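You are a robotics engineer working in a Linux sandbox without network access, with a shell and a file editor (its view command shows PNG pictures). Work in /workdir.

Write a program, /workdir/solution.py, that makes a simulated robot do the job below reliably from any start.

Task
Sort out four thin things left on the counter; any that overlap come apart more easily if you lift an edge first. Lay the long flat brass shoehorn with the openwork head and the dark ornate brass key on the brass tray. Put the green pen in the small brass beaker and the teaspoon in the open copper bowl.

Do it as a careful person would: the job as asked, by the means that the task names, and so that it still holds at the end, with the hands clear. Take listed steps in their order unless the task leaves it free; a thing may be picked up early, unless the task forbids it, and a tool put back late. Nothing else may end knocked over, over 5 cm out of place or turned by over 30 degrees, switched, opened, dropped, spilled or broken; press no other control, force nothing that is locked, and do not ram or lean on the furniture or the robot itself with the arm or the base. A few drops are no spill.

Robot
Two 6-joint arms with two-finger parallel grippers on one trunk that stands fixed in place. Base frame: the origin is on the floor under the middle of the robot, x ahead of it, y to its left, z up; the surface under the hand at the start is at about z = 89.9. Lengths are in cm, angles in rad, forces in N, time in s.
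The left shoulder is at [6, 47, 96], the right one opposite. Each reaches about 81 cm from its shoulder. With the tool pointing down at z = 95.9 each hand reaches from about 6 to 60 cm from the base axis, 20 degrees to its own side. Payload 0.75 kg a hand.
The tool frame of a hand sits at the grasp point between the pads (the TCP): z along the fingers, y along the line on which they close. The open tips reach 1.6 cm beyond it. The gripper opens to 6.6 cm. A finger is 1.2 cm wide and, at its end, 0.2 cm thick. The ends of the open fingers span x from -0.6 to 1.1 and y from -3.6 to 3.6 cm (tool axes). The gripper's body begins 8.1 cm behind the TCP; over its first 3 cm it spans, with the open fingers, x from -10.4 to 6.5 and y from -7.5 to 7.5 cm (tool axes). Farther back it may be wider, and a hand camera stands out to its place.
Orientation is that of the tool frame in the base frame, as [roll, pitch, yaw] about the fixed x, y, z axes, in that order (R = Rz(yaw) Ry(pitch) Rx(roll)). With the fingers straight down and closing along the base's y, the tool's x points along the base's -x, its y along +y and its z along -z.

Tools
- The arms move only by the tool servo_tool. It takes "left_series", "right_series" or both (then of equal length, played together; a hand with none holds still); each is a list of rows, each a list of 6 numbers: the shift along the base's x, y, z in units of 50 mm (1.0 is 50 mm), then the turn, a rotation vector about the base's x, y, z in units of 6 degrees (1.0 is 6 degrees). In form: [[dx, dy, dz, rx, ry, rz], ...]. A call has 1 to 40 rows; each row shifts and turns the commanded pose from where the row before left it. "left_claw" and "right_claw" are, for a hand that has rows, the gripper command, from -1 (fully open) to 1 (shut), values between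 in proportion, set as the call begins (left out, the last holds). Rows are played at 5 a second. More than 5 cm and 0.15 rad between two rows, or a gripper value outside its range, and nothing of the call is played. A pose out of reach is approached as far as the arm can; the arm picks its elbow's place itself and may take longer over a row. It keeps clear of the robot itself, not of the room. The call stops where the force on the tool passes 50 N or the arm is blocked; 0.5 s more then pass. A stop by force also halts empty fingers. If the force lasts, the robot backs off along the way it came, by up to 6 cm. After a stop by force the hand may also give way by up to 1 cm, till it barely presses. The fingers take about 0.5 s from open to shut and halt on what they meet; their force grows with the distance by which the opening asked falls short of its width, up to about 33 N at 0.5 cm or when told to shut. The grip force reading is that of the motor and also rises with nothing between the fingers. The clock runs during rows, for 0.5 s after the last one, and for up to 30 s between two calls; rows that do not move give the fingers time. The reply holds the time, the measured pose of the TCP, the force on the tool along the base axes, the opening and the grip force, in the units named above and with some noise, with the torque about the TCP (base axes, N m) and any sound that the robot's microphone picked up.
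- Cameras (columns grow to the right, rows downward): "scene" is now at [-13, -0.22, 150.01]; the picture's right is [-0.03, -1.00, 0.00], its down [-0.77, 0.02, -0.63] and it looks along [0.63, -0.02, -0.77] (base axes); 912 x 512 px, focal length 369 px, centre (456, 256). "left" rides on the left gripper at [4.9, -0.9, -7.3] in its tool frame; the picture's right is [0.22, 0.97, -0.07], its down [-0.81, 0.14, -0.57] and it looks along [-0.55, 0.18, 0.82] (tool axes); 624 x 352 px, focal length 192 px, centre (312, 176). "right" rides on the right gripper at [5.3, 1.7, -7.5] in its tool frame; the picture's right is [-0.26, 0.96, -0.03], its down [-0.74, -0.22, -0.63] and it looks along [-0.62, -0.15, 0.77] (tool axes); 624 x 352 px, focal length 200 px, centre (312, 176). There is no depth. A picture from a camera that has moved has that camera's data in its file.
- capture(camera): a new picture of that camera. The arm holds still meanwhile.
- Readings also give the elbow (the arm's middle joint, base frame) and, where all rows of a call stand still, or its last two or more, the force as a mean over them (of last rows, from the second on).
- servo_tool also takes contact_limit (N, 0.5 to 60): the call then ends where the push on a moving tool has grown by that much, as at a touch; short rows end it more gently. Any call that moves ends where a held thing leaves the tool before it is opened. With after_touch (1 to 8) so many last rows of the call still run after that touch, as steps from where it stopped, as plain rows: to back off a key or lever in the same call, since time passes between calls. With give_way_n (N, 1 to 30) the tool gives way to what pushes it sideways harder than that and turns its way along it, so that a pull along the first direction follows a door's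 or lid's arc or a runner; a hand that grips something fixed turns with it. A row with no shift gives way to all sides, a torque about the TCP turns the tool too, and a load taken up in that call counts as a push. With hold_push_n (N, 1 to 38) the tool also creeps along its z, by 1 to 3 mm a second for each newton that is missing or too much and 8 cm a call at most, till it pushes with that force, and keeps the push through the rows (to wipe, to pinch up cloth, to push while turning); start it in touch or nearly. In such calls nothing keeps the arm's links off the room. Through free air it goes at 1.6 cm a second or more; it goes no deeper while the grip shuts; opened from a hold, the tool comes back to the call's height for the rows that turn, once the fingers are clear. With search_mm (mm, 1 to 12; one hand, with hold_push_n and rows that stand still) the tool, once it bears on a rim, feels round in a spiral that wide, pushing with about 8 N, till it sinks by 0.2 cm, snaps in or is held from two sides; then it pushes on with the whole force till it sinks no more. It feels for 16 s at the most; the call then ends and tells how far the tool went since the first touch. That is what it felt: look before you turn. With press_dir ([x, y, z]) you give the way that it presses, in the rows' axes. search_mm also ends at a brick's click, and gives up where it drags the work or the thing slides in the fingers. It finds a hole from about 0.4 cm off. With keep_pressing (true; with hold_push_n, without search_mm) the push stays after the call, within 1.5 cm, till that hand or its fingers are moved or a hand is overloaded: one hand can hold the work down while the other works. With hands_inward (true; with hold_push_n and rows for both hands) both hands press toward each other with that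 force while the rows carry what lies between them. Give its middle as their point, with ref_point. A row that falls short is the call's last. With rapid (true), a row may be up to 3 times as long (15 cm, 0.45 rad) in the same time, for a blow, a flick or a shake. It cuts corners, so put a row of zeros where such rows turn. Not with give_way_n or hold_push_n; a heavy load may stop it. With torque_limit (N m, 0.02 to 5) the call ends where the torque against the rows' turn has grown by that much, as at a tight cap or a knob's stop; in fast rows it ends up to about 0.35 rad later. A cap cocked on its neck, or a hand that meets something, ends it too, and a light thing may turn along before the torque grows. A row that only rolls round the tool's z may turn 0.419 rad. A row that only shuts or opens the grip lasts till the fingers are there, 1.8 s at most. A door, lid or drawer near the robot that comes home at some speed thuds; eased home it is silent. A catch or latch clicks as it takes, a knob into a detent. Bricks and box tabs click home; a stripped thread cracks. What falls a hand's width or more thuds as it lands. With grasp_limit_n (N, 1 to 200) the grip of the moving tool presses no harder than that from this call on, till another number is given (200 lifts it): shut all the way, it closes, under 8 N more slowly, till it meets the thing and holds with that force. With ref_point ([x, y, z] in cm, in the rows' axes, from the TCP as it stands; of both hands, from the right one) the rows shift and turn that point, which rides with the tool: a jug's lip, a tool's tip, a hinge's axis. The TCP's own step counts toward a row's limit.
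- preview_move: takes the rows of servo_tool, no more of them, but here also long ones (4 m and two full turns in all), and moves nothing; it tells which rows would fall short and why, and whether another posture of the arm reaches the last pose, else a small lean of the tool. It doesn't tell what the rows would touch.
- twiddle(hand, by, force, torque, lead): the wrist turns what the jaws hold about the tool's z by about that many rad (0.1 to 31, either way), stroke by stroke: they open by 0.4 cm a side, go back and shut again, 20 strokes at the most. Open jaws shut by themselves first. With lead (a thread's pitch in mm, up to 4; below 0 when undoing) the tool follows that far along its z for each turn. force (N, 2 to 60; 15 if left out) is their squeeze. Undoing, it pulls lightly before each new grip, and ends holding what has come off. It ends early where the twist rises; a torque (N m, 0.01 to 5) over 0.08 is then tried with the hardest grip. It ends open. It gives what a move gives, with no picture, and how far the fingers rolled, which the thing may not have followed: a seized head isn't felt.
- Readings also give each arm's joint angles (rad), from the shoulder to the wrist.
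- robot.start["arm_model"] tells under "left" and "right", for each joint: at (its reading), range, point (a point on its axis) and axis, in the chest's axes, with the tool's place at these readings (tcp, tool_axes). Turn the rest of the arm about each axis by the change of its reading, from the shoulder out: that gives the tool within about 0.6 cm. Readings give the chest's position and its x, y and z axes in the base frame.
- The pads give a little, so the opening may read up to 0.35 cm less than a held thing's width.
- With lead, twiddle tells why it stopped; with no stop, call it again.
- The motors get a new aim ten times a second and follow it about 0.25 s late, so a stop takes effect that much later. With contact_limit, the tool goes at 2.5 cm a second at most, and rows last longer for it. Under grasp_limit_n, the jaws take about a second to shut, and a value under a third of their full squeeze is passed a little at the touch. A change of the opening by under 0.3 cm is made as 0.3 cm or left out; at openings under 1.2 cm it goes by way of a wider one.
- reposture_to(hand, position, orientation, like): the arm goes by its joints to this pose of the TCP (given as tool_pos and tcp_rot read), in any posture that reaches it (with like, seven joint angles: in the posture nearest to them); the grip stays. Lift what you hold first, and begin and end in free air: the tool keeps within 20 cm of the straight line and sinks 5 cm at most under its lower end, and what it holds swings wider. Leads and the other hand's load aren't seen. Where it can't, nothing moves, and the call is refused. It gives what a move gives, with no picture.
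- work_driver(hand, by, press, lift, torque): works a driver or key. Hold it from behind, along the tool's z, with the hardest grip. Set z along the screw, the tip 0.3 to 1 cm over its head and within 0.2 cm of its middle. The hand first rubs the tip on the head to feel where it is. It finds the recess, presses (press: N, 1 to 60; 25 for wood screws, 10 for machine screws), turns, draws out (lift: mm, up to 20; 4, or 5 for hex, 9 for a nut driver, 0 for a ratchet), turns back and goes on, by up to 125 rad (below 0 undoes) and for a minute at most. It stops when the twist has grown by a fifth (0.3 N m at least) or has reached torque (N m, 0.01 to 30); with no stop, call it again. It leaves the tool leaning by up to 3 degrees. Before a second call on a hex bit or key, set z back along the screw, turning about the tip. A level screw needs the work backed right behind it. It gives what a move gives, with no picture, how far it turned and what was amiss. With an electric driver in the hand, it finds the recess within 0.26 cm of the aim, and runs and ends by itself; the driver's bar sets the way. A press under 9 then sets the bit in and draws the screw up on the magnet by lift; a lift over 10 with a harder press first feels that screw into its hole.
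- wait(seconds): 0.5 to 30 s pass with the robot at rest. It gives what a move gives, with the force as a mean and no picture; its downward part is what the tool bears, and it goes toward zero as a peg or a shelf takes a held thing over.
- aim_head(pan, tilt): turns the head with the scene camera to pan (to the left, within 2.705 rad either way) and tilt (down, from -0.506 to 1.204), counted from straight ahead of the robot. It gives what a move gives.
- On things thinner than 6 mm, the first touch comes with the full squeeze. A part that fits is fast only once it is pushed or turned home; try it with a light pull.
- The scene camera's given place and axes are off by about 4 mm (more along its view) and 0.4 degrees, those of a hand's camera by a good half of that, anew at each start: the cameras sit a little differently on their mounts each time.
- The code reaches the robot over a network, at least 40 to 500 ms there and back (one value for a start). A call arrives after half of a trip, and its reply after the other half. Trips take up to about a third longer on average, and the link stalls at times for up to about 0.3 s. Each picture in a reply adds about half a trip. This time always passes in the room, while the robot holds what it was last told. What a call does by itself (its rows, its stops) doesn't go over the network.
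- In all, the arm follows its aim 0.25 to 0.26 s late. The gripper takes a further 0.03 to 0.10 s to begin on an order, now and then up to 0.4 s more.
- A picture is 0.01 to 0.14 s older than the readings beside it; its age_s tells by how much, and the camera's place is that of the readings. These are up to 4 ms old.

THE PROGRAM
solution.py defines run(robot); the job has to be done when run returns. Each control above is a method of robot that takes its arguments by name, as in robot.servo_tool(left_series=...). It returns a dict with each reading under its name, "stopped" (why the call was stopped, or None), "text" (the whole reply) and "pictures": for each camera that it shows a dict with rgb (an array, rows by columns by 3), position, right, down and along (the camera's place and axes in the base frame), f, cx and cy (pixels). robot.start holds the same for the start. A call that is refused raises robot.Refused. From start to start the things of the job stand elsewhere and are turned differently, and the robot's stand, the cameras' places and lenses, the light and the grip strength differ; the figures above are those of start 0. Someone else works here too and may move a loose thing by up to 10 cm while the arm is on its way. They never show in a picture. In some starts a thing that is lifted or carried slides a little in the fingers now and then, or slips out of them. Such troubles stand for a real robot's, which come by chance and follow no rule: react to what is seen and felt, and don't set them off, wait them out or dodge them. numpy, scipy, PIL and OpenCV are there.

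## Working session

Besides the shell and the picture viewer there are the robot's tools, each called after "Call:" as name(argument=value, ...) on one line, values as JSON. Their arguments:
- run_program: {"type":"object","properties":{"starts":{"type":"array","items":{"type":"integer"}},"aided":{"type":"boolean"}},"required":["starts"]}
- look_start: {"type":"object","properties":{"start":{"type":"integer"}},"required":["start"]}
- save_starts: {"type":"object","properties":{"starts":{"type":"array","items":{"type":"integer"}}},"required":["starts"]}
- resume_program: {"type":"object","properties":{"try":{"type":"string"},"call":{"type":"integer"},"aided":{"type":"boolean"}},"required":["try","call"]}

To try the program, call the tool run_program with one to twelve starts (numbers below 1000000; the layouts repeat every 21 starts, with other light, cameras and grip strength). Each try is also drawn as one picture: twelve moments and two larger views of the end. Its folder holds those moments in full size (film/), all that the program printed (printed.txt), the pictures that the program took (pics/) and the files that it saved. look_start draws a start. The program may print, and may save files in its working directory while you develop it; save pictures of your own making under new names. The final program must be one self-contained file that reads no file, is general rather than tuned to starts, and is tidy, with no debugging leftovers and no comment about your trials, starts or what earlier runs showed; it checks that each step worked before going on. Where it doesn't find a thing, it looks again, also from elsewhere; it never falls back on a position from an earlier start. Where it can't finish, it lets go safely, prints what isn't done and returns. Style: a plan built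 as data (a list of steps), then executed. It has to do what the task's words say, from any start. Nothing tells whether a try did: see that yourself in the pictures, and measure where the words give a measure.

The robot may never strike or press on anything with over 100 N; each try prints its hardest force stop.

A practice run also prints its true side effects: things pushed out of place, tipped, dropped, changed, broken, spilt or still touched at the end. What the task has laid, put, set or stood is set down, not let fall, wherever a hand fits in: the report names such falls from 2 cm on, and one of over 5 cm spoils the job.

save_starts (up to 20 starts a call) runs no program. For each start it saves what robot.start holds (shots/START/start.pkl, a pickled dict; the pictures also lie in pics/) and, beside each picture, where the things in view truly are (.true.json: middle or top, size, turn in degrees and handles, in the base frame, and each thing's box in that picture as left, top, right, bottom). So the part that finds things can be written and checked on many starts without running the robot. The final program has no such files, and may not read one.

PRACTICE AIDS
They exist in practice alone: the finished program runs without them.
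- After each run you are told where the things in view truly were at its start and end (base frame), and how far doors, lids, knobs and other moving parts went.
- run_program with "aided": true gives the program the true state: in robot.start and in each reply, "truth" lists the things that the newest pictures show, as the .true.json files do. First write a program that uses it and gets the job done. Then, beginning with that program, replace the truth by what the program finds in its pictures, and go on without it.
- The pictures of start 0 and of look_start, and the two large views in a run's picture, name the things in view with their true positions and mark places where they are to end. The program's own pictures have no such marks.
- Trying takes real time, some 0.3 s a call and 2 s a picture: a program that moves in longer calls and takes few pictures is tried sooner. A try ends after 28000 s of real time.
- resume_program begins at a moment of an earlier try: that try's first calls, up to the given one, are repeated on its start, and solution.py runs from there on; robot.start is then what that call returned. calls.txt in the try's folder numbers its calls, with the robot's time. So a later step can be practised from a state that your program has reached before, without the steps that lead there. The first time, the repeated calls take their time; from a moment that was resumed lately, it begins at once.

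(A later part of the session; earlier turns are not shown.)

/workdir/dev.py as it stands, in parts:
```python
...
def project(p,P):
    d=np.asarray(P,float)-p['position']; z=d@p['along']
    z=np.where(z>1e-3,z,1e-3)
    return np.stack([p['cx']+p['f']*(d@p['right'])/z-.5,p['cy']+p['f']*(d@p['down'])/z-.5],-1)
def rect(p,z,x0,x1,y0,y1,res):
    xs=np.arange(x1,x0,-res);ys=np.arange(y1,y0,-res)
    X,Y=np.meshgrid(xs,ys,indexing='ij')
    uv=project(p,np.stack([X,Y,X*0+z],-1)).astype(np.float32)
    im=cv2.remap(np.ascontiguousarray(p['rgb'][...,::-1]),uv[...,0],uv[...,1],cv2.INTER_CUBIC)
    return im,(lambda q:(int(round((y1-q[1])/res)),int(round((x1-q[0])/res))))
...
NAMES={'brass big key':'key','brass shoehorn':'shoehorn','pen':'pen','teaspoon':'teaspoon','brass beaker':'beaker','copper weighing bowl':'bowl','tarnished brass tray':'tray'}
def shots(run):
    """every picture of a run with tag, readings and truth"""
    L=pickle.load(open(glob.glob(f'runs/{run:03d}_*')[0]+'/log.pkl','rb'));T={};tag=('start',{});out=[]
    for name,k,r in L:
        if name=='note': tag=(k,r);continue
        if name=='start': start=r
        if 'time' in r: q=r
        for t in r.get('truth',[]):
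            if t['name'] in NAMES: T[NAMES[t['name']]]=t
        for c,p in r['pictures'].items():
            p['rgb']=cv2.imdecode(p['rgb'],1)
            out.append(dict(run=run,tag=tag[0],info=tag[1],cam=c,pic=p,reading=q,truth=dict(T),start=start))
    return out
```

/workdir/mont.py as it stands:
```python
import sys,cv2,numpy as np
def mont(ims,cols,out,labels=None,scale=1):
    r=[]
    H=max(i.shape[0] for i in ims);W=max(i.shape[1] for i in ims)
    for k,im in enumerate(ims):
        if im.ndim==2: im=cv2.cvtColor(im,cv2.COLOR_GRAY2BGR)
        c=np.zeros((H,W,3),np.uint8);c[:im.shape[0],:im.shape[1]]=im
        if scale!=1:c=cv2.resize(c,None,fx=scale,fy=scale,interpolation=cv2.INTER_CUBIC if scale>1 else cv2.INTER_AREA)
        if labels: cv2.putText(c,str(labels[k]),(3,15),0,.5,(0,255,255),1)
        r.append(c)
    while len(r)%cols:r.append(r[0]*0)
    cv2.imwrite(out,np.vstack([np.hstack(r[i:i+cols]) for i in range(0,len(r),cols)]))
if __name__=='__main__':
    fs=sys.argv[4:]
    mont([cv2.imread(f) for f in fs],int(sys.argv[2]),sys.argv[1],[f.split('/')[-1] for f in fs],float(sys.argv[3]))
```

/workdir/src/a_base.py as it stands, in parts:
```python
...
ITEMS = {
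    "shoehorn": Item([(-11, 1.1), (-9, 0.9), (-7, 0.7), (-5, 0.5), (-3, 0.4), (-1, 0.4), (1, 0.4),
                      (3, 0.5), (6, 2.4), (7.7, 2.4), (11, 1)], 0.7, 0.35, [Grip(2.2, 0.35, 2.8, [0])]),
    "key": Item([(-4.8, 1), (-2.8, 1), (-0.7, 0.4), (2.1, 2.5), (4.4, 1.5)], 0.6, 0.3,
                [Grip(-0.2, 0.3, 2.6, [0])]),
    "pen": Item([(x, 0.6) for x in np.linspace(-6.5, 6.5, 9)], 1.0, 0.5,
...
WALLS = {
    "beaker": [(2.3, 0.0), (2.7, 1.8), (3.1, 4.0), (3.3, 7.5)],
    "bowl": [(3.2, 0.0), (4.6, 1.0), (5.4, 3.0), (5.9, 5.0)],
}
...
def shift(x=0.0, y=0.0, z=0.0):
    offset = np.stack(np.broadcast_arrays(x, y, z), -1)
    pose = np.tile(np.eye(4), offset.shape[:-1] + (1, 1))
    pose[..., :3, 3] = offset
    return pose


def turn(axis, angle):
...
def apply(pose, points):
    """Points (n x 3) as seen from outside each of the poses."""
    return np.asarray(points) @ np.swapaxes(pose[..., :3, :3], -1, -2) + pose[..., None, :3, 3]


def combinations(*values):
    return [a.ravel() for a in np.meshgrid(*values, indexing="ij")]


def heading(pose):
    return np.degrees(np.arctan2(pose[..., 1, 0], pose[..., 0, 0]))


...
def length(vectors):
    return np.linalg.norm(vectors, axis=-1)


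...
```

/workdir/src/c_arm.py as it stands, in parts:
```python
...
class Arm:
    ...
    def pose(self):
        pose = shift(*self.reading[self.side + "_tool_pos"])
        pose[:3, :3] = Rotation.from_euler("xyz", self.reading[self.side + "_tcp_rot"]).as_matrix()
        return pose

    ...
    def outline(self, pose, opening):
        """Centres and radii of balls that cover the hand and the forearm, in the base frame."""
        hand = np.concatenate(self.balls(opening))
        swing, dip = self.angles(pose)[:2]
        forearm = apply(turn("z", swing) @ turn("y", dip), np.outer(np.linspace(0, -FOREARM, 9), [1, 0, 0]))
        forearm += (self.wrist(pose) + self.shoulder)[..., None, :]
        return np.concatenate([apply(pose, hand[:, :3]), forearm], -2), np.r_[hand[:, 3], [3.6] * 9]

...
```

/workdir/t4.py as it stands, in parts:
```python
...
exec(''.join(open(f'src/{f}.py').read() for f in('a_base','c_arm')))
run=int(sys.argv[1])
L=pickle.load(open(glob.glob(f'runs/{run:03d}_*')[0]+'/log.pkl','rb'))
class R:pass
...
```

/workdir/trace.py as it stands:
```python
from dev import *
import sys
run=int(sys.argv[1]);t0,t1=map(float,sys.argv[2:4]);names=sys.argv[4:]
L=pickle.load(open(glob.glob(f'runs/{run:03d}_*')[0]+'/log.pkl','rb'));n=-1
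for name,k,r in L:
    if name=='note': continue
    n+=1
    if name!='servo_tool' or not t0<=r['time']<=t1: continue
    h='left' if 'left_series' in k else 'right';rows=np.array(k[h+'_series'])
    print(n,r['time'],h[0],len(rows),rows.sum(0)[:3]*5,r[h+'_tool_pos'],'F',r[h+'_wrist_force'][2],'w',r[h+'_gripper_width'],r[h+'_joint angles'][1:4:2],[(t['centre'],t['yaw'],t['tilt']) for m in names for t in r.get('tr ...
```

```bash
cd /workdir && python3 - <<'E'
s=open('dev.py').read()
s=s.replace("L=pickle.load(open(glob.glob(f'runs/{run:03d}_*')[0]+'/log.pkl','rb'));T={}","L=loadlog(run);T={}")
s+='''
def rundir(run):
    run=str(run)
    if '.' in run: a,b=run.split('.');return f'runs/{int(a):03d}_start{b}'
    return glob.glob(f'runs/{int(run):03d}_*')[0]
def loadlog(run): return pickle.load(open(rundir(run)+'/log.pkl','rb'))
def bright(p,g=.7): return (255*(p['rgb'][...,::-1]/255)**g).astype(np.uint8).copy()
'''
open('dev.py','w').write(s)
for f in('trace.py','t4.py'):
    s=open(f).read().replace("run=int(sys.argv[1])","run=sys.argv[1]").replace("pickle.load(open(glob.glob(f'runs/{run:03d}_*')[0]+'/log.pkl','rb'))","loadlog(run)").replace("r[h+'_joint angles'][1:4:2],","")
    open(f,'w').write(s)
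E
python3 trace.py 5.1 64 74 key; python3 t4.py 5.1 64 74; python3 trace.py 5.1 34 47 tray; python3 t4.py 5.1 34 47; python3 - <<'E'
from dev import *
ims=[];ls=[]
for r in('5.1','5.6','5.2'):
    for s in shots(r):
        if s['tag']=='shut' and s['info']['item']=='key': ims.append(bright(s['pic'])[20:240,180:460]);ls.append(r)
mont(ims,3,'tmp/z.png',ls,1.8)
E
```

```text
47 64.4 r 2 [ 0.01 -0.07 -0.3 ] [48.74, -23.59, 91.87] F 6.5 w 2.58 [([49.2, -23.6, 89.7], -80.0, 89)]
48 65.4 r 2 [ 0.02 -0.09 -0.3 ] [48.65, -23.72, 91.57] F 6.9 w 2.58 [([49.2, -23.6, 89.7], -80.0, 89)]
49 66.3 r 2 [ 0.11  0.04 -0.3 ] [48.81, -23.72, 91.34] F 6.4 w 2.58 [([49.2, -23.6, 89.7], -80.0, 89)]
50 67.3 r 2 [-0.05  0.04 -0.3 ] [48.84, -23.69, 91.07] F 7.1 w 2.58 [([49.2, -23.5, 89.7], -81.0, 89)]
51 68.3 r 2 [-0.08  0.01 -0.3 ] [48.89, -23.66, 91.06] F 10.7 w 2.54 [([49.2, -23.4, 89.7], -81.0, 89)]
52 69.3 r 2 [-0.13 -0.02 -0.3 ] [48.91, -23.67, 91.02] F 16.3 w 2.53 [([49.2, -23.4, 89.7], -81.0, 89)]
53 70.9 r 4 [0. 0. 0.] [48.83, -23.34, 91.04] F 10.3 w 0.7 [([49.1, -22.2, 89.7], -86.0, 89)]
55 73.1 r 6 [-0.07 -0.34  4.46] [48.15, -24.16, 92.69] F -1.2 w 0.0 [([48.3, -24.1, 89.7], -81.0, 89)] stopped in row 6 (right hand): the held thing left the tool; the commanded pose is now the measured one
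 64.4 r dcmd [ -0.1   0.2   0.3  -0.2  -0.5   0.2] err [ -0.7  -1.4   1.1   1.2  -0.4  -1.7] cmd [  0.0  -0.1  -0.3] mv [ -0.0   0.0  -0.2] lag [ -0.2  -0.5   0.5]
 65.4 r dcmd [ -0.1   0.2   0.3  -0.1  -0.5   0.1] err [ -0.7  -1.6   1.4   1.2  -0.6  -1.8] cmd [  0.0  -0.1  -0.3] mv [ -0.1  -0.1  -0.3] lag [ -0.3  -0.6   0.5]
 66.3 r dcmd [ -0.0   0.5  -0.1  -0.2  -0.4   0.2] err [ -0.8  -1.6   1.3   1.1  -0.5  -1.8] cmd [  0.1   0.0  -0.3] mv [  0.2   0.0  -0.2] lag [ -0.2  -0.6   0.6]
 67.3 r dcmd [  0.1   0.2   0.3  -0.3  -0.5   0.4] err [ -0.8  -1.6   1.2   1.1  -0.5  -1.5] cmd [ -0.1   0.0  -0.3] mv [  0.0   0.0  -0.3] lag [ -0.2  -0.6   0.6]
 68.3 r dcmd [  0.1   0.2   0.4  -0.3  -0.5   0.4] err [ -0.9  -1.8   1.0   1.1  -0.4  -1.8] cmd [ -0.1   0.0  -0.3] mv [  0.0   0.0  -0.0] lag [ -0.0  -0.6   0.9]
 69.3 r dcmd [  0.1   0.1   0.5  -0.3  -0.6   0.5] err [ -0.9  -1.9   0.8   1.0  -0.5  -1.7] cmd [ -0.1  -0.0  -0.3] mv [  0.0  -0.0  -0.0] lag [  0.1  -0.6   1.2]
 70.9 r dcmd [  0.0   0.0   0.0   0.0   0.0   0.0] err [ -0.7  -1.9   0.8   1.2  -0.8  -1.7] cmd [  0.0   0.0   0.0] mv [ -0.1   0.3   0.0] lag [  0.1  -0.3   1.2]
 73.1 r dcmd [ -0.3  -4.2  -3.2   3.1   7.0  -4.2] err [ -0.8   0.6   1.9   1.2  -0.7  -1.6] cmd [ -0.1  -0.3   4.5] mv [ -0.7  -0.8   1.6] lag [ -0.6  -0.8  -1.6]
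24 34.1 r 2 [-0.09 -0.01 -0.7 ] [66.44, -27.12, 92.8] F 5.6 w 0.72 [([67.7, -24.6, 90.2], -86.0, 0)]
25 35.1 r 2 [-0.11 -0.03 -0.31] [66.26, -27.16, 91.88] F 6.3 w 0.7 [([67.1, -24.5, 90.2], -87.0, 0)]
26 36.1 r 2 [ 0.07  0.01 -0.43] [66.36, -27.14, 91.91] F 4.6 w 0.7 [([67.1, -24.5, 90.2], -87.0, 0)]
27 37.1 r 2 [-0.03 -0.01 -0.34] [66.44, -27.04, 91.84] F 7.6 w 0.72 [([67.2, -24.5, 90.2], -87.0, 0)]
28 38.1 r 2 [-0.11 -0.11 -0.3 ] [66.47, -27.03, 91.81] F 12.4 w 0.72 [([67.2, -24.5, 90.2], -87.0, 0)]
29 39.1 r 2 [-0.14 -0.12 -0.3 ] [66.34, -27.06, 91.73] F 12.1 w 0.72 [([67.1, -24.5, 90.2], -87.0, 0)]
30 40.1 r 2 [-0.01 -0.09 -0.3 ] [66.34, -27.06, 91.73] F 12.1 w 0.72 [([67.1, -24.5, 90.2], -87.0, 0)]
32 41.6 r 4 [0. 0. 0.] [66.42, -27.19, 91.79] F 13.6 w 1.87 [([66.8, -24.3, 90.2], -87.0, 0)]
33 43.2 r 5 [-0.37 -0.35  2.99] [65.44, -27.48, 91.79] F -5.4 w 1.9 [([66.0, -24.6, 90.2], -87.0, 0)]
34 44.6 r 4 [ 0.61 -0.06  2.36] [66.14, -27.63, 96.11] F -6.4 w 1.92 [([66.0, -24.6, 90.2], -87.0, 0)]
35 46.5 r 7 [-1.14 -1.55  5.51] [65.32, -29.1, 98.81] F -8.1 w 1.92 [([66.0, -24.6, 90.2], -87.0, 0)]
 34.1 r dcmd [  0.0  -0.3   1.9   0.2  -1.5  -0.6] err [ -0.0  -0.4   0.4  -1.4   0.7   0.9] cmd [ -0.1  -0.0  -0.7] mv [  0.0   0.0  -0.7] lag [ -0.2  -0.5  -0.0]
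 35.1 r dcmd [ -0.0  -0.4   1.3   0.1  -0.8  -0.3] err [ -0.0  -0.1   0.9  -1.4   0.3   0.9] cmd [ -0.1  -0.0  -0.3] mv [ -0.2  -0.0  -0.9] lag [ -0.3  -0.5  -0.6]
 36.1 r dcmd [ -0.0   0.3   0.2   0.1  -0.5  -0.2] err [ -0.0  -0.4   0.7  -1.5   0.5   1.0] cmd [  0.1   0.0  -0.4] mv [  0.1   0.0   0.0] lag [ -0.3  -0.5  -0.2]
 37.1 r dcmd [ -0.0  -0.0   0.7   0.1  -0.6  -0.3] err [  0.0  -0.4   0.3  -1.3   0.5   1.1] cmd [ -0.0  -0.0  -0.3] mv [  0.1   0.1  -0.1] lag [ -0.1  -0.4   0.1]
 38.1 r dcmd [ -0.1  -0.4   1.3   0.2  -0.8  -0.4] err [  0.1  -0.4  -0.0  -1.2   0.3   1.1] cmd [ -0.1  -0.1  -0.3] mv [  0.0   0.0  -0.0] lag [ -0.0  -0.3   0.3]
 39.1 r dcmd [ -0.1  -0.4   1.4   0.2  -0.9  -0.5] err [  0.1  -0.8   0.3  -1.1  -0.1   1.1] cmd [ -0.1  -0.1  -0.3] mv [ -0.1  -0.0  -0.1] lag [  0.0  -0.2   0.6]
 40.1 r dcmd [ -0.1   0.0   0.6   0.1  -0.5  -0.3] err [  0.2  -0.8  -0.3  -1.2   0.4   1.4] cmd [ -0.0  -0.1  -0.3] mv [  0.0   0.0   0.0] lag [  0.0  -0.1   0.9]
 41.6 r dcmd [  0.0   0.0   0.0   0.0   0.0   0.0] err [ -0.0  -1.3   0.8  -0.7  -0.7   0.9] cmd [  0.0   0.0   0.0] mv [  0.1  -0.1   0.1] lag [  0.1  -0.2   0.9]
 43.2 r dcmd [ -0.3  -2.1  -1.8  -0.5   3.7   1.2] err [  0.3   0.6   2.1  -1.0  -0.8   0.3] cmd [ -0.4  -0.3   3.0] mv [ -1.0  -0.3   0.0] lag [ -0.5  -0.2  -2.1]
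 44.6 r dcmd [ -0.2   2.2  -8.6  -0.7   6.1   2.1] err [  0.2  -1.3   2.2  -1.1  -0.5   0.2] cmd [  0.6  -0.1   2.4] mv [  0.7  -0.1   4.3] lag [ -0.4  -0.3  -0.1]
 46.5 r dcmd [ -1.3  -3.0  -5.1  -0.2   8.0   1.5] err [  0.2   1.9   1.3  -1.0  -0.0   0.0] cmd [ -1.1  -1.5   5.5] mv [ -0.8  -1.5   2.7] lag [ -0.1  -0.2  -2.9]
```

View /workdir/tmp/z.png

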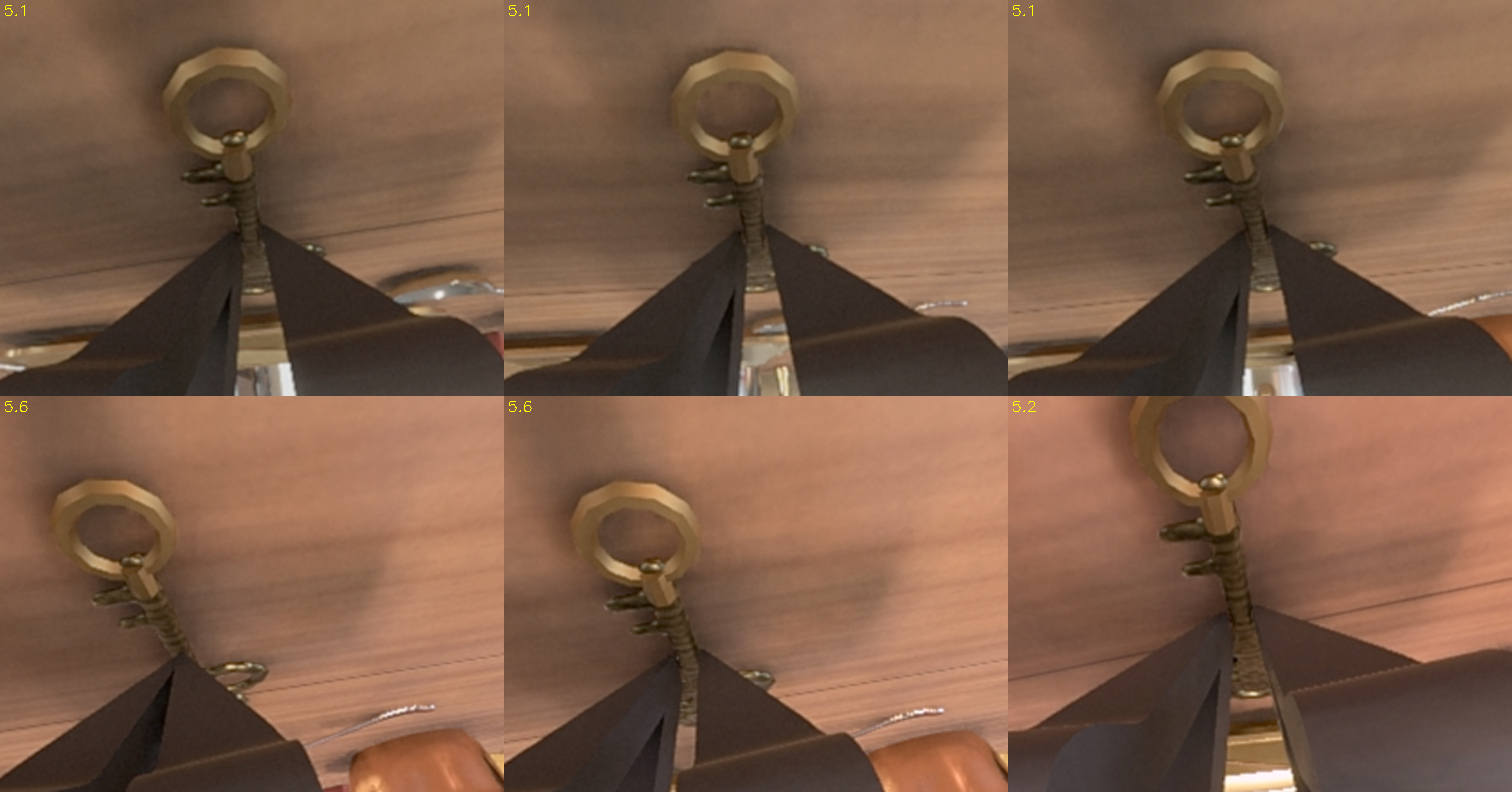

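```bash
cd /workdir && python3 - <<'E'
from dev import *
ims=[];ls=[]
for r in('5.1','5.2','5.4','5.16'):
    S=shots(r)
    for tag in('look','hover'):
        for n in('shoehorn','key','pen','teaspoon'):
            s=[s for s in S if s['tag']==tag and s['info']['item']==n][0]
            ims.append(s['pic']['rgb'][...,::-1]);ls.append(r+tag)
mont(ims,4,'tmp/z.png',ls,.62)
E
```

```text
(no output)
```

View /workdir/tmp/z.png

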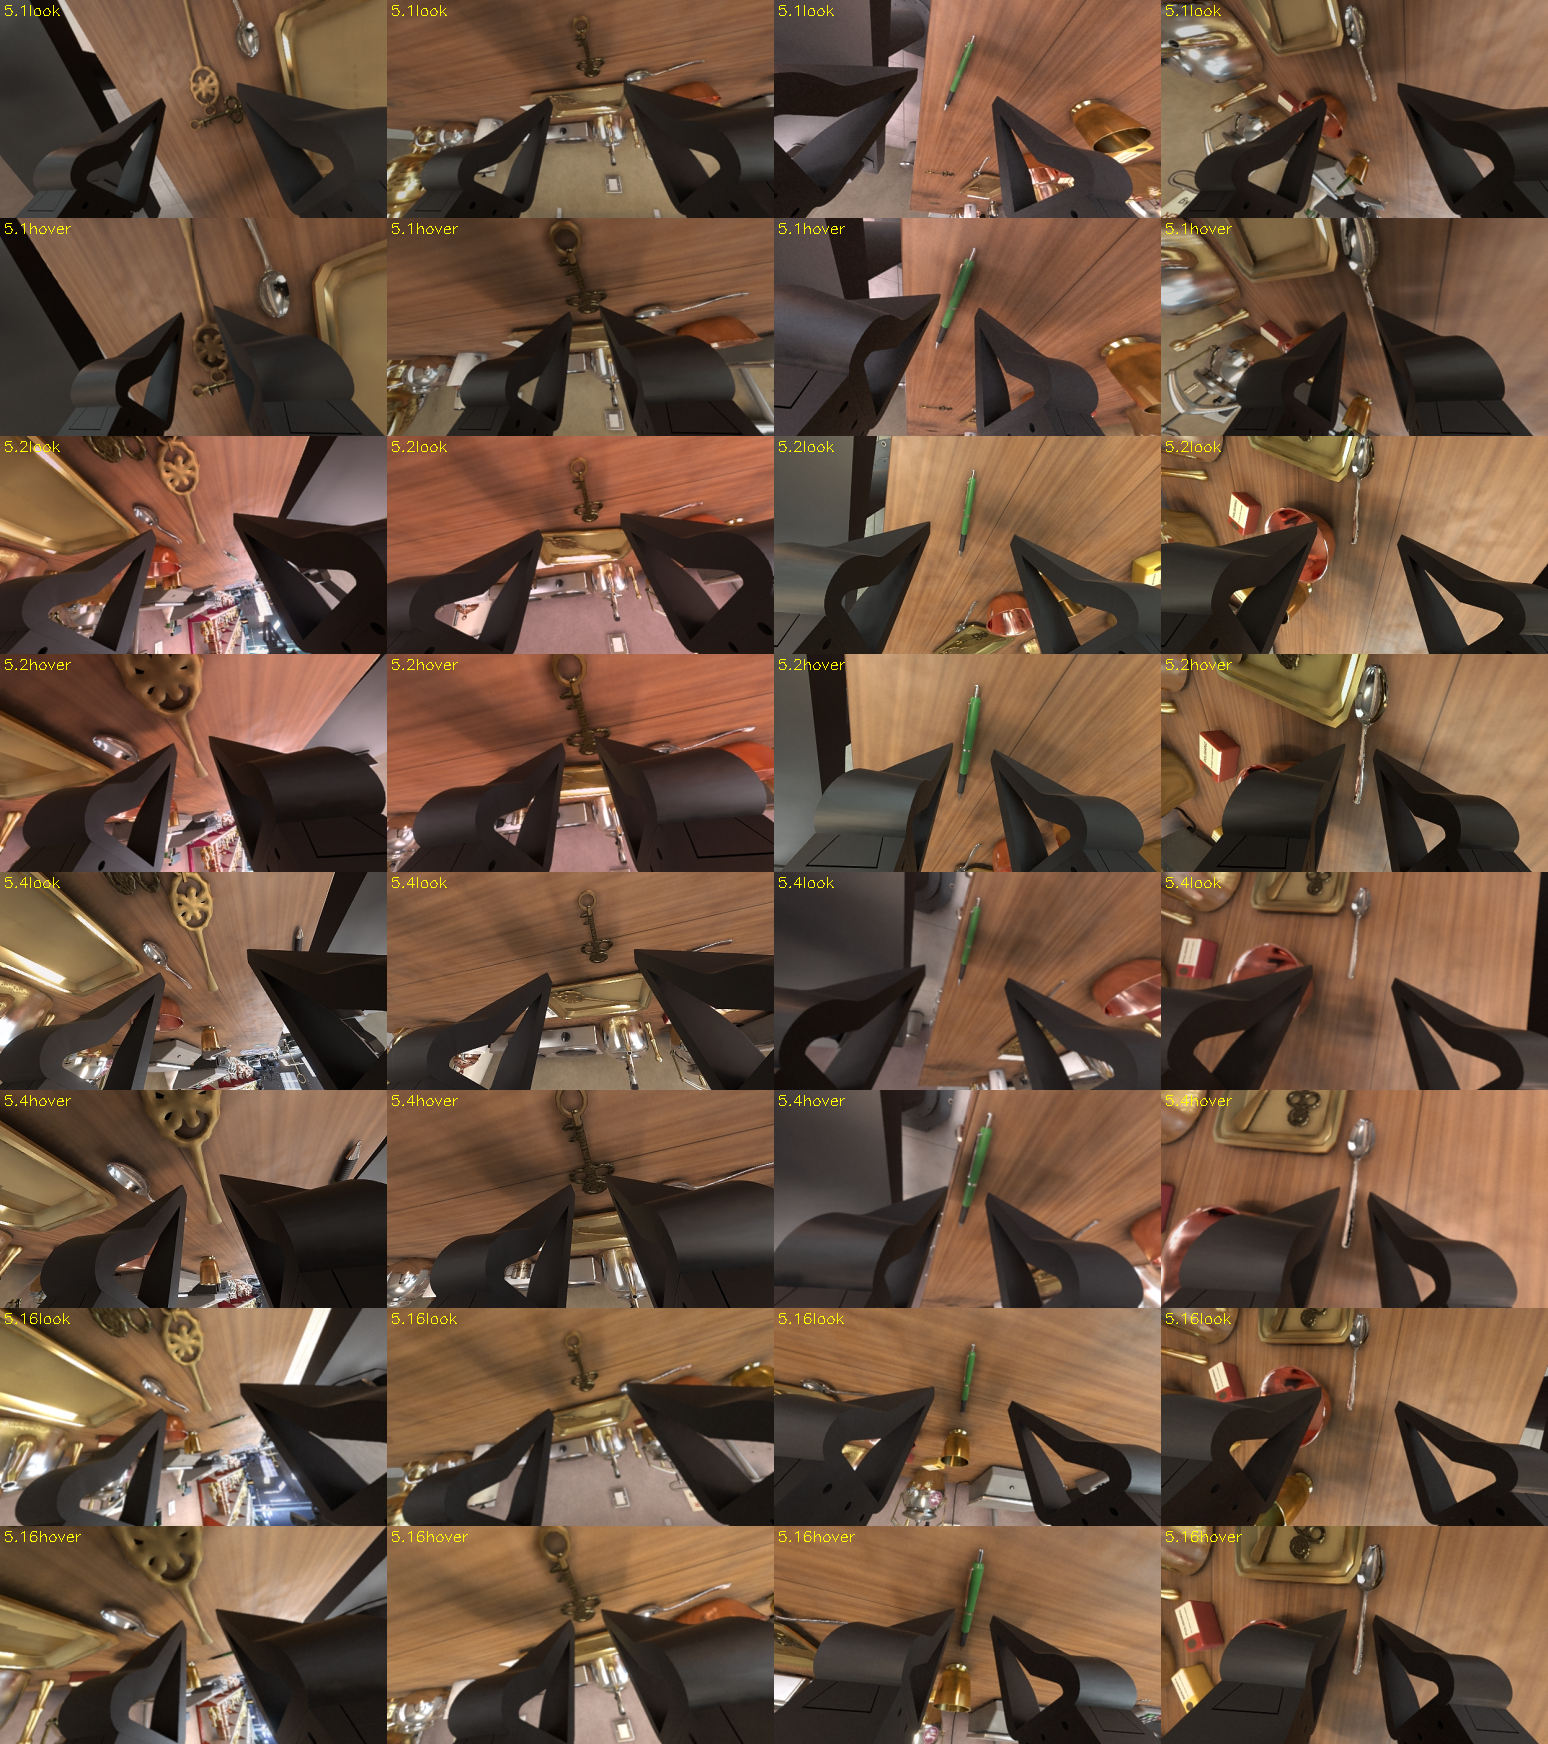

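```bash
cd /workdir && cat > t5.py <<'E'
from dev import *
import sys
ims=[];ls=[]
for r,k in (('5.1',0),('5.2',1),('5.4',2),('5.16',0),('5.6',-1),('5.3',-1)):
    s=[s for s in shots(r) if s['tag']=='survey'][k]
    z=s['truth']['tray']['foot_top_z'][0];c=s['truth']['tray']['centre']
    im,px=rect(s['pic'],z+.4,c[0]-28,c[0]+16,c[1]-18,c[1]+52,.17)
    l=np.log(cv2.GaussianBlur(im[...,::-1].astype(np.float32),(0,0),.7)+6)
    L,a,b=l.mean(-1),l[...,0]-l[...,1],l[...,1]-l[...,2]
    L0,a0,b0=[np.median(v[130:]) for v in(L,a,b)];print(r,L0,a0,b0)
    hue=(b*a0-a*b0)/np.hypot(a0,b0)
    ims.append(im);ls.append(r)
    for n,v in(('hue',hue*700),('grey',-(a+b-a0-b0)*200)):
        ims.append(np.clip(100+v,0,255).astype(np.uint8));ls.append(n)
mont(ims,3,'tmp/z.png',ls,1.15)
E
python3 t5.py
```

```text
5.1 4.426156 0.41636777 0.47471488
5.2 4.546125 0.4324913 0.48496604
5.4 4.5093546 0.39082217 0.40223622
5.16 4.7855577 0.3580172 0.37225747
5.6 4.514417 0.42814922 0.4229946
5.3 4.3552933 0.31790686 0.57344663
```

View /workdir/tmp/z.png

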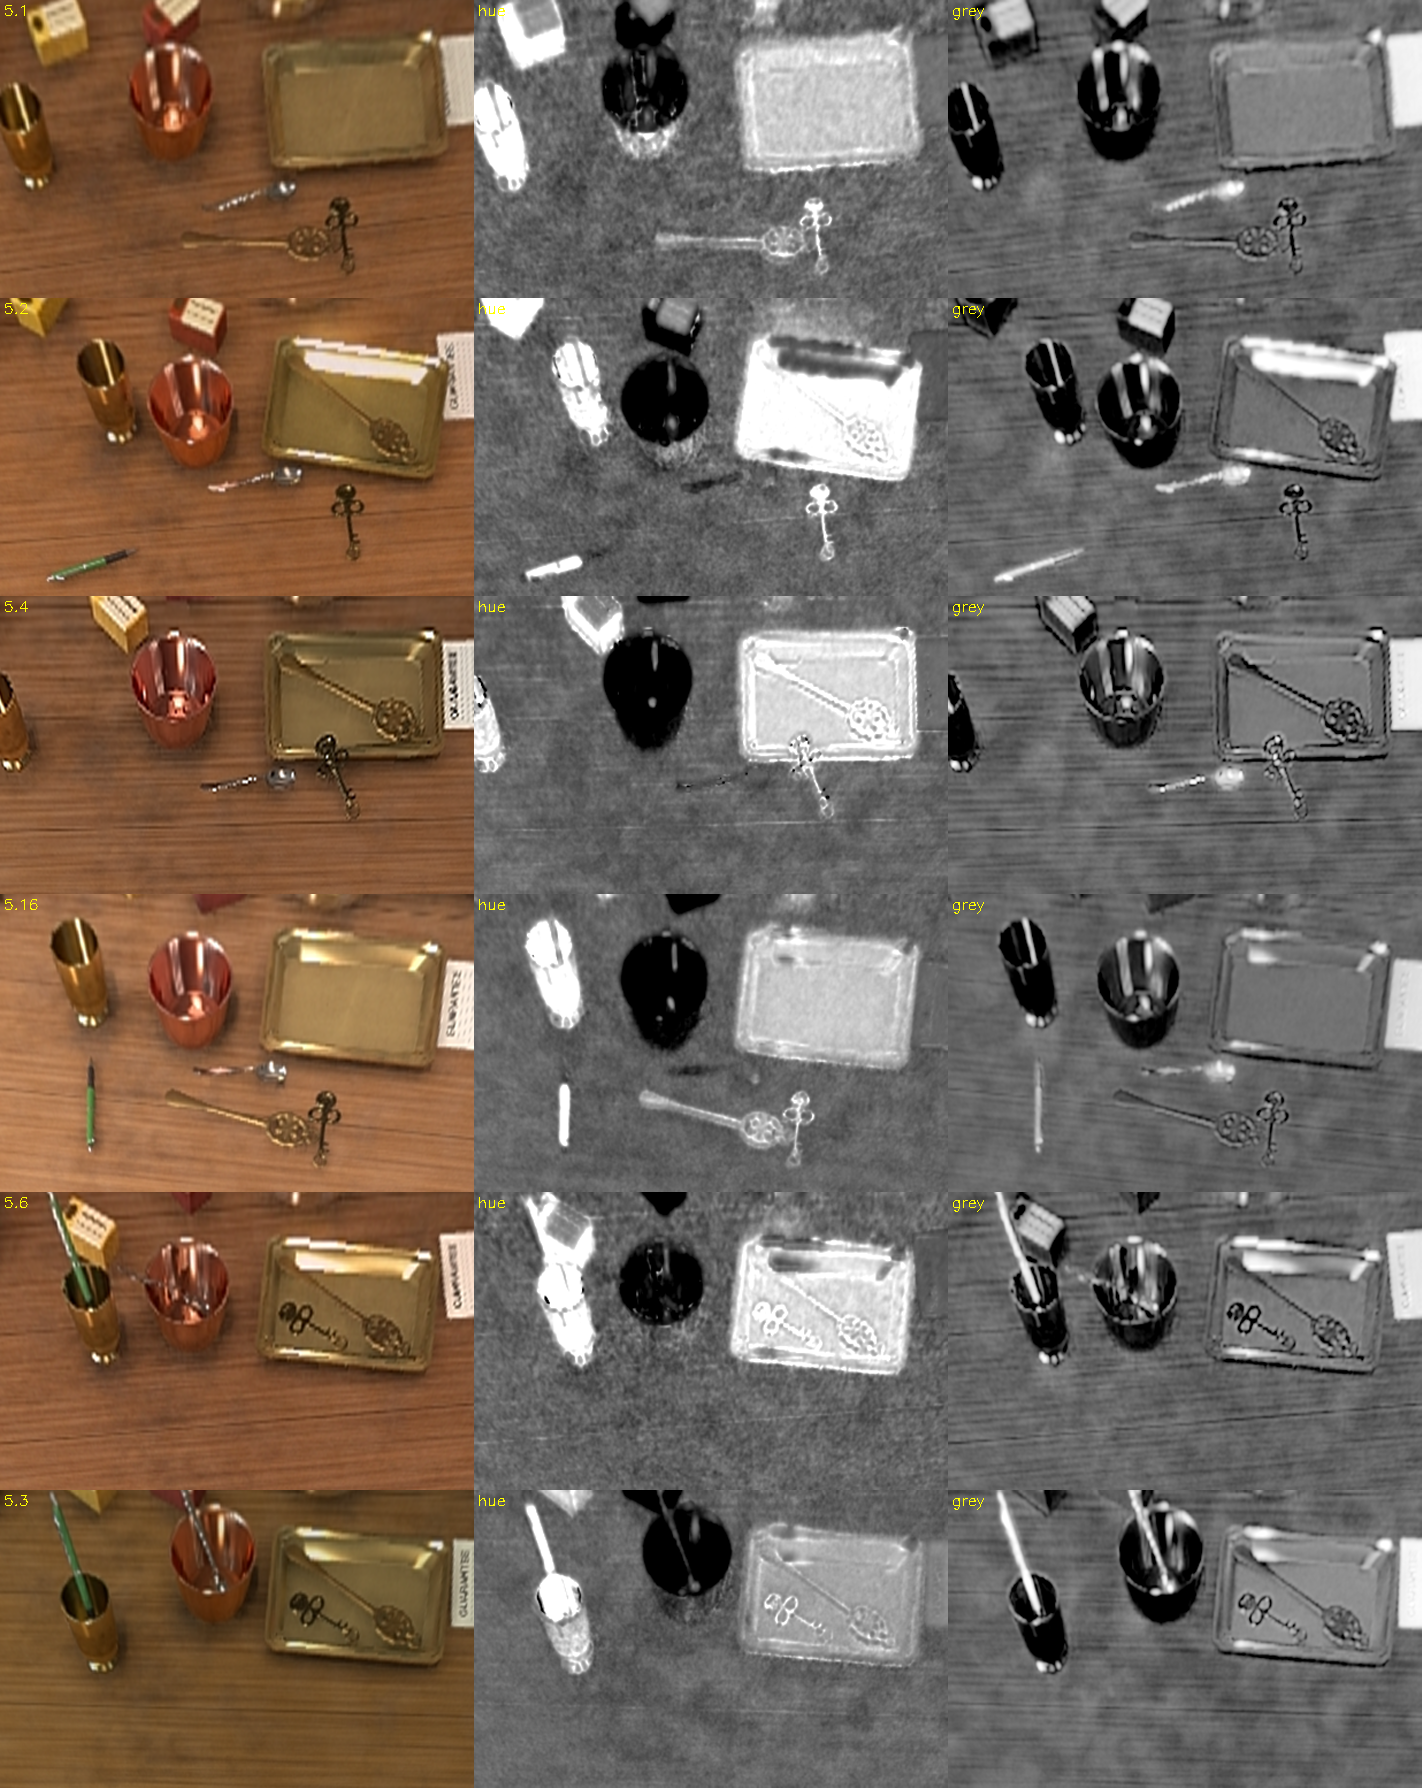

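Call:
save_starts(starts=[21,22,23,24,25,26,27,28,29,30,31,32,33,34,35,36,37,38,39,40])

```text
shots/21: start.pkl, pics/000_scene.true.json, pics/000_right.true.json, pics/000_left.true.json
shots/22: start.pkl, pics/000_scene.true.json, pics/000_right.true.json, pics/000_left.true.json
shots/23: start.pkl, pics/000_scene.true.json, pics/000_right.true.json, pics/000_left.true.json
shots/24: start.pkl, pics/000_scene.true.json, pics/000_right.true.json, pics/000_left.true.json
shots/25: start.pkl, pics/000_scene.true.json, pics/000_right.true.json, pics/000_left.true.json
shots/26: start.pkl, pics/000_scene.true.json, pics/000_right.true.json, pics/000_left.true.json
shots/27: start.pkl, pics/000_scene.true.json, pics/000_right.true.json, pics/000_left.true.json
shots/28: start.pkl, pics/000_scene.true.json, pics/000_right.true.json, pics/000_left.true.json
shots/29: start.pkl, pics/000_scene.true.json, pics/000_right.true.json, pics/000_left.true.json
shots/30: start.pkl, pics/000_scene.true.json, pics/000_right.true.json, pics/000_left.true.json
shots/31: start.pkl, pics/000_scene.true.json, pics/000_right.true.json, pics/000_left.true.json
shots/32: start.pkl, pics/000_scene.true.json, pics/000_right.true.json, pics/000_left.true.json
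shots/33: start.pkl, pics/000_scene.true.json, pics/000_right.true.json, pics/000_left.true.json
shots/34: start.pkl, pics/000_scene.true.json, pics/000_right.true.json, pics/000_left.true.json
shots/35: start.pkl, pics/000_scene.true.json, pics/000_right.true.json, pics/000_left.true.json
shots/36: start.pkl, pics/000_scene.true.json, pics/000_right.true.json, pics/000_left.true.json
shots/37: start.pkl, pics/000_scene.true.json, pics/000_right.true.json, pics/000_left.true.json
shots/38: start.pkl, pics/000_scene.true.json, pics/000_right.true.json, pics/000_left.true.json
shots/39: start.pkl, pics/000_scene.true.json, pics/000_right.true.json, pics/000_left.true.json
shots/40: start.pkl, pics/000_scene.true.json, pics/000_right.true.json, pics/000_left.true.json
```

Call:
save_starts(starts=[42,43,44,45,46,47,48,49,50,51,52,53,54,55,56,57,58,59,60,61])

```text
shots/42: start.pkl, pics/000_scene.true.json, pics/000_right.true.json, pics/000_left.true.json
shots/43: start.pkl, pics/000_scene.true.json, pics/000_right.true.json, pics/000_left.true.json
shots/44: start.pkl, pics/000_scene.true.json, pics/000_right.true.json, pics/000_left.true.json
shots/45: start.pkl, pics/000_scene.true.json, pics/000_right.true.json, pics/000_left.true.json
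shots/46: start.pkl, pics/000_scene.true.json, pics/000_right.true.json, pics/000_left.true.json
shots/47: start.pkl, pics/000_scene.true.json, pics/000_right.true.json, pics/000_left.true.json
shots/48: start.pkl, pics/000_scene.true.json, pics/000_right.true.json, pics/000_left.true.json
shots/49: start.pkl, pics/000_scene.true.json, pics/000_right.true.json, pics/000_left.true.json
shots/50: start.pkl, pics/000_scene.true.json, pics/000_right.true.json, pics/000_left.true.json
shots/51: start.pkl, pics/000_scene.true.json, pics/000_right.true.json, pics/000_left.true.json
shots/52: start.pkl, pics/000_scene.true.json, pics/000_right.true.json, pics/000_left.true.json
shots/53: start.pkl, pics/000_scene.true.json, pics/000_right.true.json, pics/000_left.true.json
shots/54: start.pkl, pics/000_scene.true.json, pics/000_right.true.json, pics/000_left.true.json
shots/55: start.pkl, pics/000_scene.true.json, pics/000_right.true.json, pics/000_left.true.json
shots/56: start.pkl, pics/000_scene.true.json, pics/000_right.true.json, pics/000_left.true.json
shots/57: start.pkl, pics/000_scene.true.json, pics/000_right.true.json, pics/000_left.true.json
shots/58: start.pkl, pics/000_scene.true.json, pics/000_right.true.json, pics/000_left.true.json
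shots/59: start.pkl, pics/000_scene.true.json, pics/000_right.true.json, pics/000_left.true.json
shots/60: start.pkl, pics/000_scene.true.json, pics/000_right.true.json, pics/000_left.true.json
shots/61: start.pkl, pics/000_scene.true.json, pics/000_right.true.json, pics/000_left.true.json
```

```bash
cd /workdir && cat > src/b_vision.py <<'E'
# ---------------------------------------------------------------- vision

# How a material stands out from its surroundings: weights on lightness, greenness and warmth.
BRASS, DARK, GREEN, BLACK, STEEL = (0, 8, 3), (-2.5, 3, 0), (0, 1.2, -1), (-1.2, 0, -1.5), (0, -2, -3.5)
TARNISH, GOLD, COPPER = (0, 9, 0), (0, 3, 1.5), (0, -5, 2.5)

# One half of each thing's outline as (x, y, z, material of the stretch that ends there).
# For the round vessels x points away from the camera.
OUTLINES = {
    "shoehorn": [(-12, 0, 0.3, None), (-11.8, 0.8, 0.4, BRASS), (-11.1, 1.13, 0.4, BRASS), (-4.5, 0.38, 0.35, BRASS),
                 (3.5, 0.38, 0.35, BRASS), (4.6, 1.7, 0.35, BRASS), (6.1, 2.4, 0.35, BRASS), (7.7, 2.4, 0.35, BRASS),
                 (9.2, 1.7, 0.35, BRASS), (10, 0.7, 0.35, BRASS)],
    "key": [(-5.8, 0, 0.3, None), (-5.5, 0.75, 0.3, BRASS), (-4.75, 1.05, 0.3, BRASS), (-4, 0.75, 0.3, BRASS),
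            (-3.7, 0.32, 0.3, None), (1.1, 0.36, 0.3, DARK), (1.1, 1.6, 0.3, DARK), (1.7, 2.5, 0.3, DARK),
            (2.6, 2.5, 0.3, DARK), (3.2, 1.7, 0.3, DARK), (3.6, 1.2, 0.3, None), (4.5, 1.55, 0.3, DARK),
            (5.4, 1.1, 0.3, DARK), (5.8, 0, 0.3, DARK)],
    "pen": [(-6.3, 0, 0.5, None), (-6.2, 0.42, 0.5, GREEN), (-3, 0.52, 0.5, GREEN), (1.75, 0.52, 0.5, GREEN),
            (5.15, 0.5, 0.5, BLACK), (6.6, 0.2, 0.5, STEEL)],
    "teaspoon": [(-7, 0, 0.1, None), (-6.6, 0.42, 0.1, STEEL), (-1.9, 0.32, 0.7, STEEL), (1.3, 0.25, 1.3, STEEL),
                 (2.4, 0.3, 1, STEEL), (3.2, 1.1, 0.9, STEEL), (4.5, 1.42, 0.9, STEEL), (6.2, 1, 0.9, STEEL),
                 (7, 0, 0.9, STEEL)],
    "tray": [(-13, 0, 1.4, None), (-13, 8.2, 1.4, TARNISH), (-12.2, 9, 1.4, None), (12.2, 9, 1.4, TARNISH),
             (13, 8.2, 1.4, None), (13, 0, 1.4, TARNISH)],
    "beaker": [(-2.4, 0, 0, None), (-1.8, 1.7, 0, GOLD), (-0.6, 2.4, 0.5, GOLD), (-0.3, 3.1, 4, GOLD),
               (0, 3.3, 7.5, GOLD), (2.3, 2.3, 7.5, GOLD), (3.3, 0, 7.5, GOLD)],
    "bowl": [(-4.6, 0, 1, None), (-3.9, 2.6, 1, COPPER), (-2.4, 4.5, 2, COPPER), (-1, 5.8, 5, COPPER),
             (2.2, 5.5, 5, COPPER), (4.8, 3.4, 5, COPPER), (5.9, 0, 5, COPPER)],
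}
# The corners of a finger in the tool frame, y from its pad.
FINGER_CORNERS = np.array([(x, y, z) for back, front, thickness, z in
                           [(-0.5, 0.9, 0.2, 1.6), (-1.6, 2, 3.7, -3.2), (-1.7, 2.1, 4, -5), (-1.6, 2, 3.2, -7)]
                           for x in (back, front) for y in (0, thickness)])

Match = namedtuple("Match", "score pose")


def probes(name, margin):
    """Points just inside and outside both sides of an outline (n x 2 x 2 x 3), and their materials."""
    spacing, depth = (0.55, 0.25) if name in ITEMS else (1.2, margin)
    points, materials = [], []
    for start, end in zip(OUTLINES[name], OUTLINES[name][1:]):
        if end[3] is None:
            continue
        way = np.subtract(end[:3], start[:3])
        normal = np.array([-way[1], way[0] + way[2], 0]) / np.hypot(way[1], way[0] + way[2])
        count = max(round(length(way) / spacing), 1)
        for share in (np.arange(count) + 0.5) / count:
            edge = start[:3] + share * way
            pair = np.array([edge - depth * normal, edge + margin * normal])
            points.append([pair, pair * [1, -1, 1]])
            materials.append(end[3])
    return np.array(points), np.array(materials, np.float32)


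def evidence(left, right):
    """How much the contrasts on the two sides speak for a thing being there; 0 where they are hidden."""
    return np.nan_to_num(np.tanh(np.fmin(left, right)) - 0.25) * (1 - 0.5 * np.isnan(left + right))


class View:
    """A picture as lightness, greenness and warmth, with NaN where the robot is in the way."""

    def __init__(self, picture):
        self.position, self.focus = np.array(picture["position"]), picture["f"]
        self.axes = np.array([picture["right"], picture["down"], picture["along"]])
        self.centre = np.array([picture["cx"], picture["cy"]]) - 0.5
        logs = np.log(cv2.GaussianBlur(np.float32(picture["rgb"]), (0, 0), 0.7) + 8)
        self.cues = logs @ np.float32([[1 / 3, 1 / 3, 1 / 3], [-1, 2, -1], [1, 0, -1]]).T

    def project(self, points):
        local = (points - self.position) @ self.axes.T
        return self.centre + self.focus * local[..., :2] / np.maximum(local[..., 2:], 0.1)

    def hide(self, corners):
        cv2.fillConvexPoly(self.cues, cv2.convexHull(np.int32(self.project(corners))), (np.nan,) * 3)

    def hide_fingers(self, arm):
        for side in (-1, 1):
            self.hide(apply(arm.pose, (FINGER_CORNERS + [0, arm.opening / 2 - 0.1, 0]) * [1, side, 1]))

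    def hide_balls(self, centres, radii):
        directions = np.column_stack(combinations([-1, -0.35, 0.35, 1], [-1, 0, 1], [-1, 0, 1]))
        for centre, radius in zip(centres, radii):
            self.hide(centre + radius * directions / length(directions)[:, None])

    def sample(self, points):
        pixels = np.float32(self.project(points)).reshape(len(points), -1, 2)
        return cv2.remap(self.cues, pixels, None, cv2.INTER_LINEAR, borderValue=(np.nan,) * 3).reshape(points.shape)

    def margin(self, name, pose):
        """How far from an edge the blur has faded."""
        return (0.15 if name in ITEMS else 0.3) + 1.7 * length(pose[:3, 3] - self.position) / self.focus

    def scores(self, name, poses):
        points, materials = probes(name, self.margin(name, poses[0]))
        cues = self.sample(apply(poses, points.reshape(-1, 3))).reshape(len(poses), *points.shape)
        contrast = ((cues[..., 0, :] - cues[..., 1, :]) * materials[:, None]).sum(-1)
        return evidence(contrast[..., 0], contrast[..., 1]).mean(-1)

    def search(self, name, middle, reach, yaws, cell):
        """The best match of a thing lying level, on a grid round the middle (a pose)."""
        points, materials = probes(name, self.margin(name, middle))
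        border = int(length(points[..., :2]).max() / cell) + 2
        half = np.int32(np.divide(reach, cell))
        x, y = np.meshgrid(*[cell * np.arange(-n, n + 1) for n in half + border], indexing="ij")
        layers = {z: self.sample(apply(middle, np.dstack([x, y, np.full_like(x, z)])))
                  for z in set(np.round(points[:, 0, 0, 2] * 4) / 4)}
        maps = [layers[np.round(probe[0, 0, 2] * 4) / 4] @ material for probe, material in zip(points, materials)]
        matches = []
        for yaw in yaws:
            cells = np.int32(np.round(apply(turn("z", yaw), points)[..., :2] / cell)) + border
            total = 0
            for cue, probe in zip(maps, cells):
                a, b, c, d = (cue[i:i + 2 * half[0] + 1, j:j + 2 * half[1] + 1] for i, j in probe.reshape(4, 2))
                total = total + evidence(a - b, c - d)
            place = cell * (np.unravel_index(total.argmax(), total.shape) - half)
            matches.append(Match(total.max() / len(points), middle @ shift(*place) @ turn("z", yaw)))
        return max(matches, key=lambda match: match.score)

    def refine(self, name, pose, spread, pivot=0.0):
        """Fits the outline closely. The spread is the likely shift and turn along x, y and z about the pivot."""
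        random = np.random.default_rng(0)
        mean, width = np.zeros(7), np.ones(7)
        for _ in range(12):
            trials = mean + width * random.standard_normal((300, 7))
            trials[0] = mean
            x, y, z, roll, pitch, yaw, growth = (trials * [*spread, 0.025]).T
            poses = pose @ shift(x + pivot, y, z) @ turn("z", yaw) @ turn("y", pitch) @ turn("x", roll)
            sizes = np.eye(4) + growth[:, None, None] * np.diag([1, 1, 1, 0])
            scores = self.scores(name, poses @ sizes @ shift(-pivot))
            best = trials[np.argsort(0.004 * (trials ** 2).sum(1) - scores)[:30]]
            mean, width = best.mean(0), 0.4 * width + 0.6 * best.std(0)
        return Match(scores[0], poses[0] @ shift(-pivot))


E
cat >> dev.py <<'E'
class R_: pass
def startshot(s):
    d=pickle.load(open(f'shots/{s}/start.pkl','rb'));T={}
    for c in('left','right','scene'):
        T.update({NAMES[t['name']]:t for t in json.load(open(f'shots/{s}/pics/000_{c}.true.json'))['things'] if t['name'] in NAMES})
    return dict(run=f's{s}',tag='start',info={},cam='scene',pic=d['pictures']['scene'],reading=d,truth=T,start=d)
exec(''.join(open(f'src/{f}.py').read() for f in('a_base','c_arm','b_vision','d_plan')))
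def mkarms(s):
    r=R_();r.start=s['start'];A={h:Arm(r,h) for h in('left','right')}
    for a in A.values():a.reading=s['reading']
    return A
def tpose(s,n,z=None):
    t=s['truth'][n]
    return shift(*t['centre'][:2],lev(s) if z is None else z)@turn('z',t['yaw']+{'shoehorn':-90,'key':90}.get(n,0))
def lev(s): return s['truth']['beaker']['foot_top_z'][0]
def mkview(s):
    v=View(s['pic']);A=mkarms(s)
    if s['cam']=='scene':
        for a in A.values(): v.hide_balls(*a.outline(a.pose,a.opening))
    else: v.hide_fingers(A[s['cam']])
    return v
def draw(im,v,n,pose,k=1,col=(255,255,0)):
    o=np.array([p[:3] for p in OUTLINES[n]],float);o=np.r_[o,o[::-1]*[1,-1,1]]
    cv2.polylines(im,[np.int32((v.project(apply(pose,o))+.5)*k*16)],True,col,1,cv2.LINE_AA,4)
def wrap(a,m=360): return (a+m/2)%m-m/2
E
python3 - <<'E'
p='/workdir/src/a_base.py';s=open(p).read();print(repr(s[-120:]))
E
cat > t6.py <<'E'
from dev import *
import sys,time
for s in map(startshot,range(int(sys.argv[1]),int(sys.argv[2]))):
    v=mkview(s);out=s['run'].ljust(4);t0=time.time()
    for n in OUTLINES:
        yaws,cell=(np.arange(0,360,3 if n=='shoehorn' else 5),.3) if n in ITEMS else (np.arange(0,180,4),.5) if n=='tray' else ([-15,0,15,30],.4)
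        m=v.search(n,shift(49,0,lev(s)),(27,44),yaws,cell);m=v.refine(n,m.pose,(.3,.3,0,0,0,3))
        t=tpose(s,n);d=m.pose[:2,3]-t[:2,3];dy=wrap(heading(m.pose)-heading(t),180 if n=='tray' else 360) if n not in WALLS else 0
        out+=' %s %.2f %4.1f %4.1f %3.0f%s|'%(n[:3],m.score,*d,dy,'!' if length(d)>2 or abs(dy)>8 else ' ')
    print(out,'%.0fs'%(time.time()-t0),flush=True)
E
python3 t6.py 0 4
```

```text
'tors):\n    return np.linalg.norm(vectors, axis=-1)\n\n\ndef excess(value, limit):\n    return np.maximum(value - limit, 0)\n\n'
s0   sho 0.32  6.8 -22.0   5!| key 0.50  0.2 -0.4   1 | pen 0.59  0.3 -0.4   0 | tea 0.53  0.1 -0.9   4 | tra 0.48 -0.4 -0.2   1 | bea 0.68  0.2 -0.5   0 | bow 0.51 -0.8 -0.1   0 | 3s
s1   sho 0.26  0.2 -0.3   1 | key 0.42 -0.0  0.0   1 | pen 0.42 -0.0 -0.3   1 | tea 0.33  0.5 -1.6   7 | tra 0.06  6.7 38.5 -34!| bea 0.12  4.5 -39.8   0!| bow 0.28 -1.4 -0.1   0 | 3s
s2   sho 0.57 -0.4 -0.5   1 | key 0.57 -0.8 -0.1  -1 | pen 0.44 -0.2 -0.4  -1 | tea 0.58 -0.8 -0.4   2 | tra 0.42 -2.1  0.2  -0!| bea 0.11 15.8 -30.0   0!| bow 0.39 -2.1 -0.3   0!| 3s
s3   sho 0.38 -0.2 -0.6   1 | key 0.46 -0.6 -0.5   0 | pen 0.49 -0.2 -0.4  -1 | tea 0.61 -0.5 -0.7   3 | tra 0.27 -1.5 -0.6  -1 | bea 0.44 -0.3 -0.9   0 | bow 0.57 -1.3 -0.7   0 | 3s
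```

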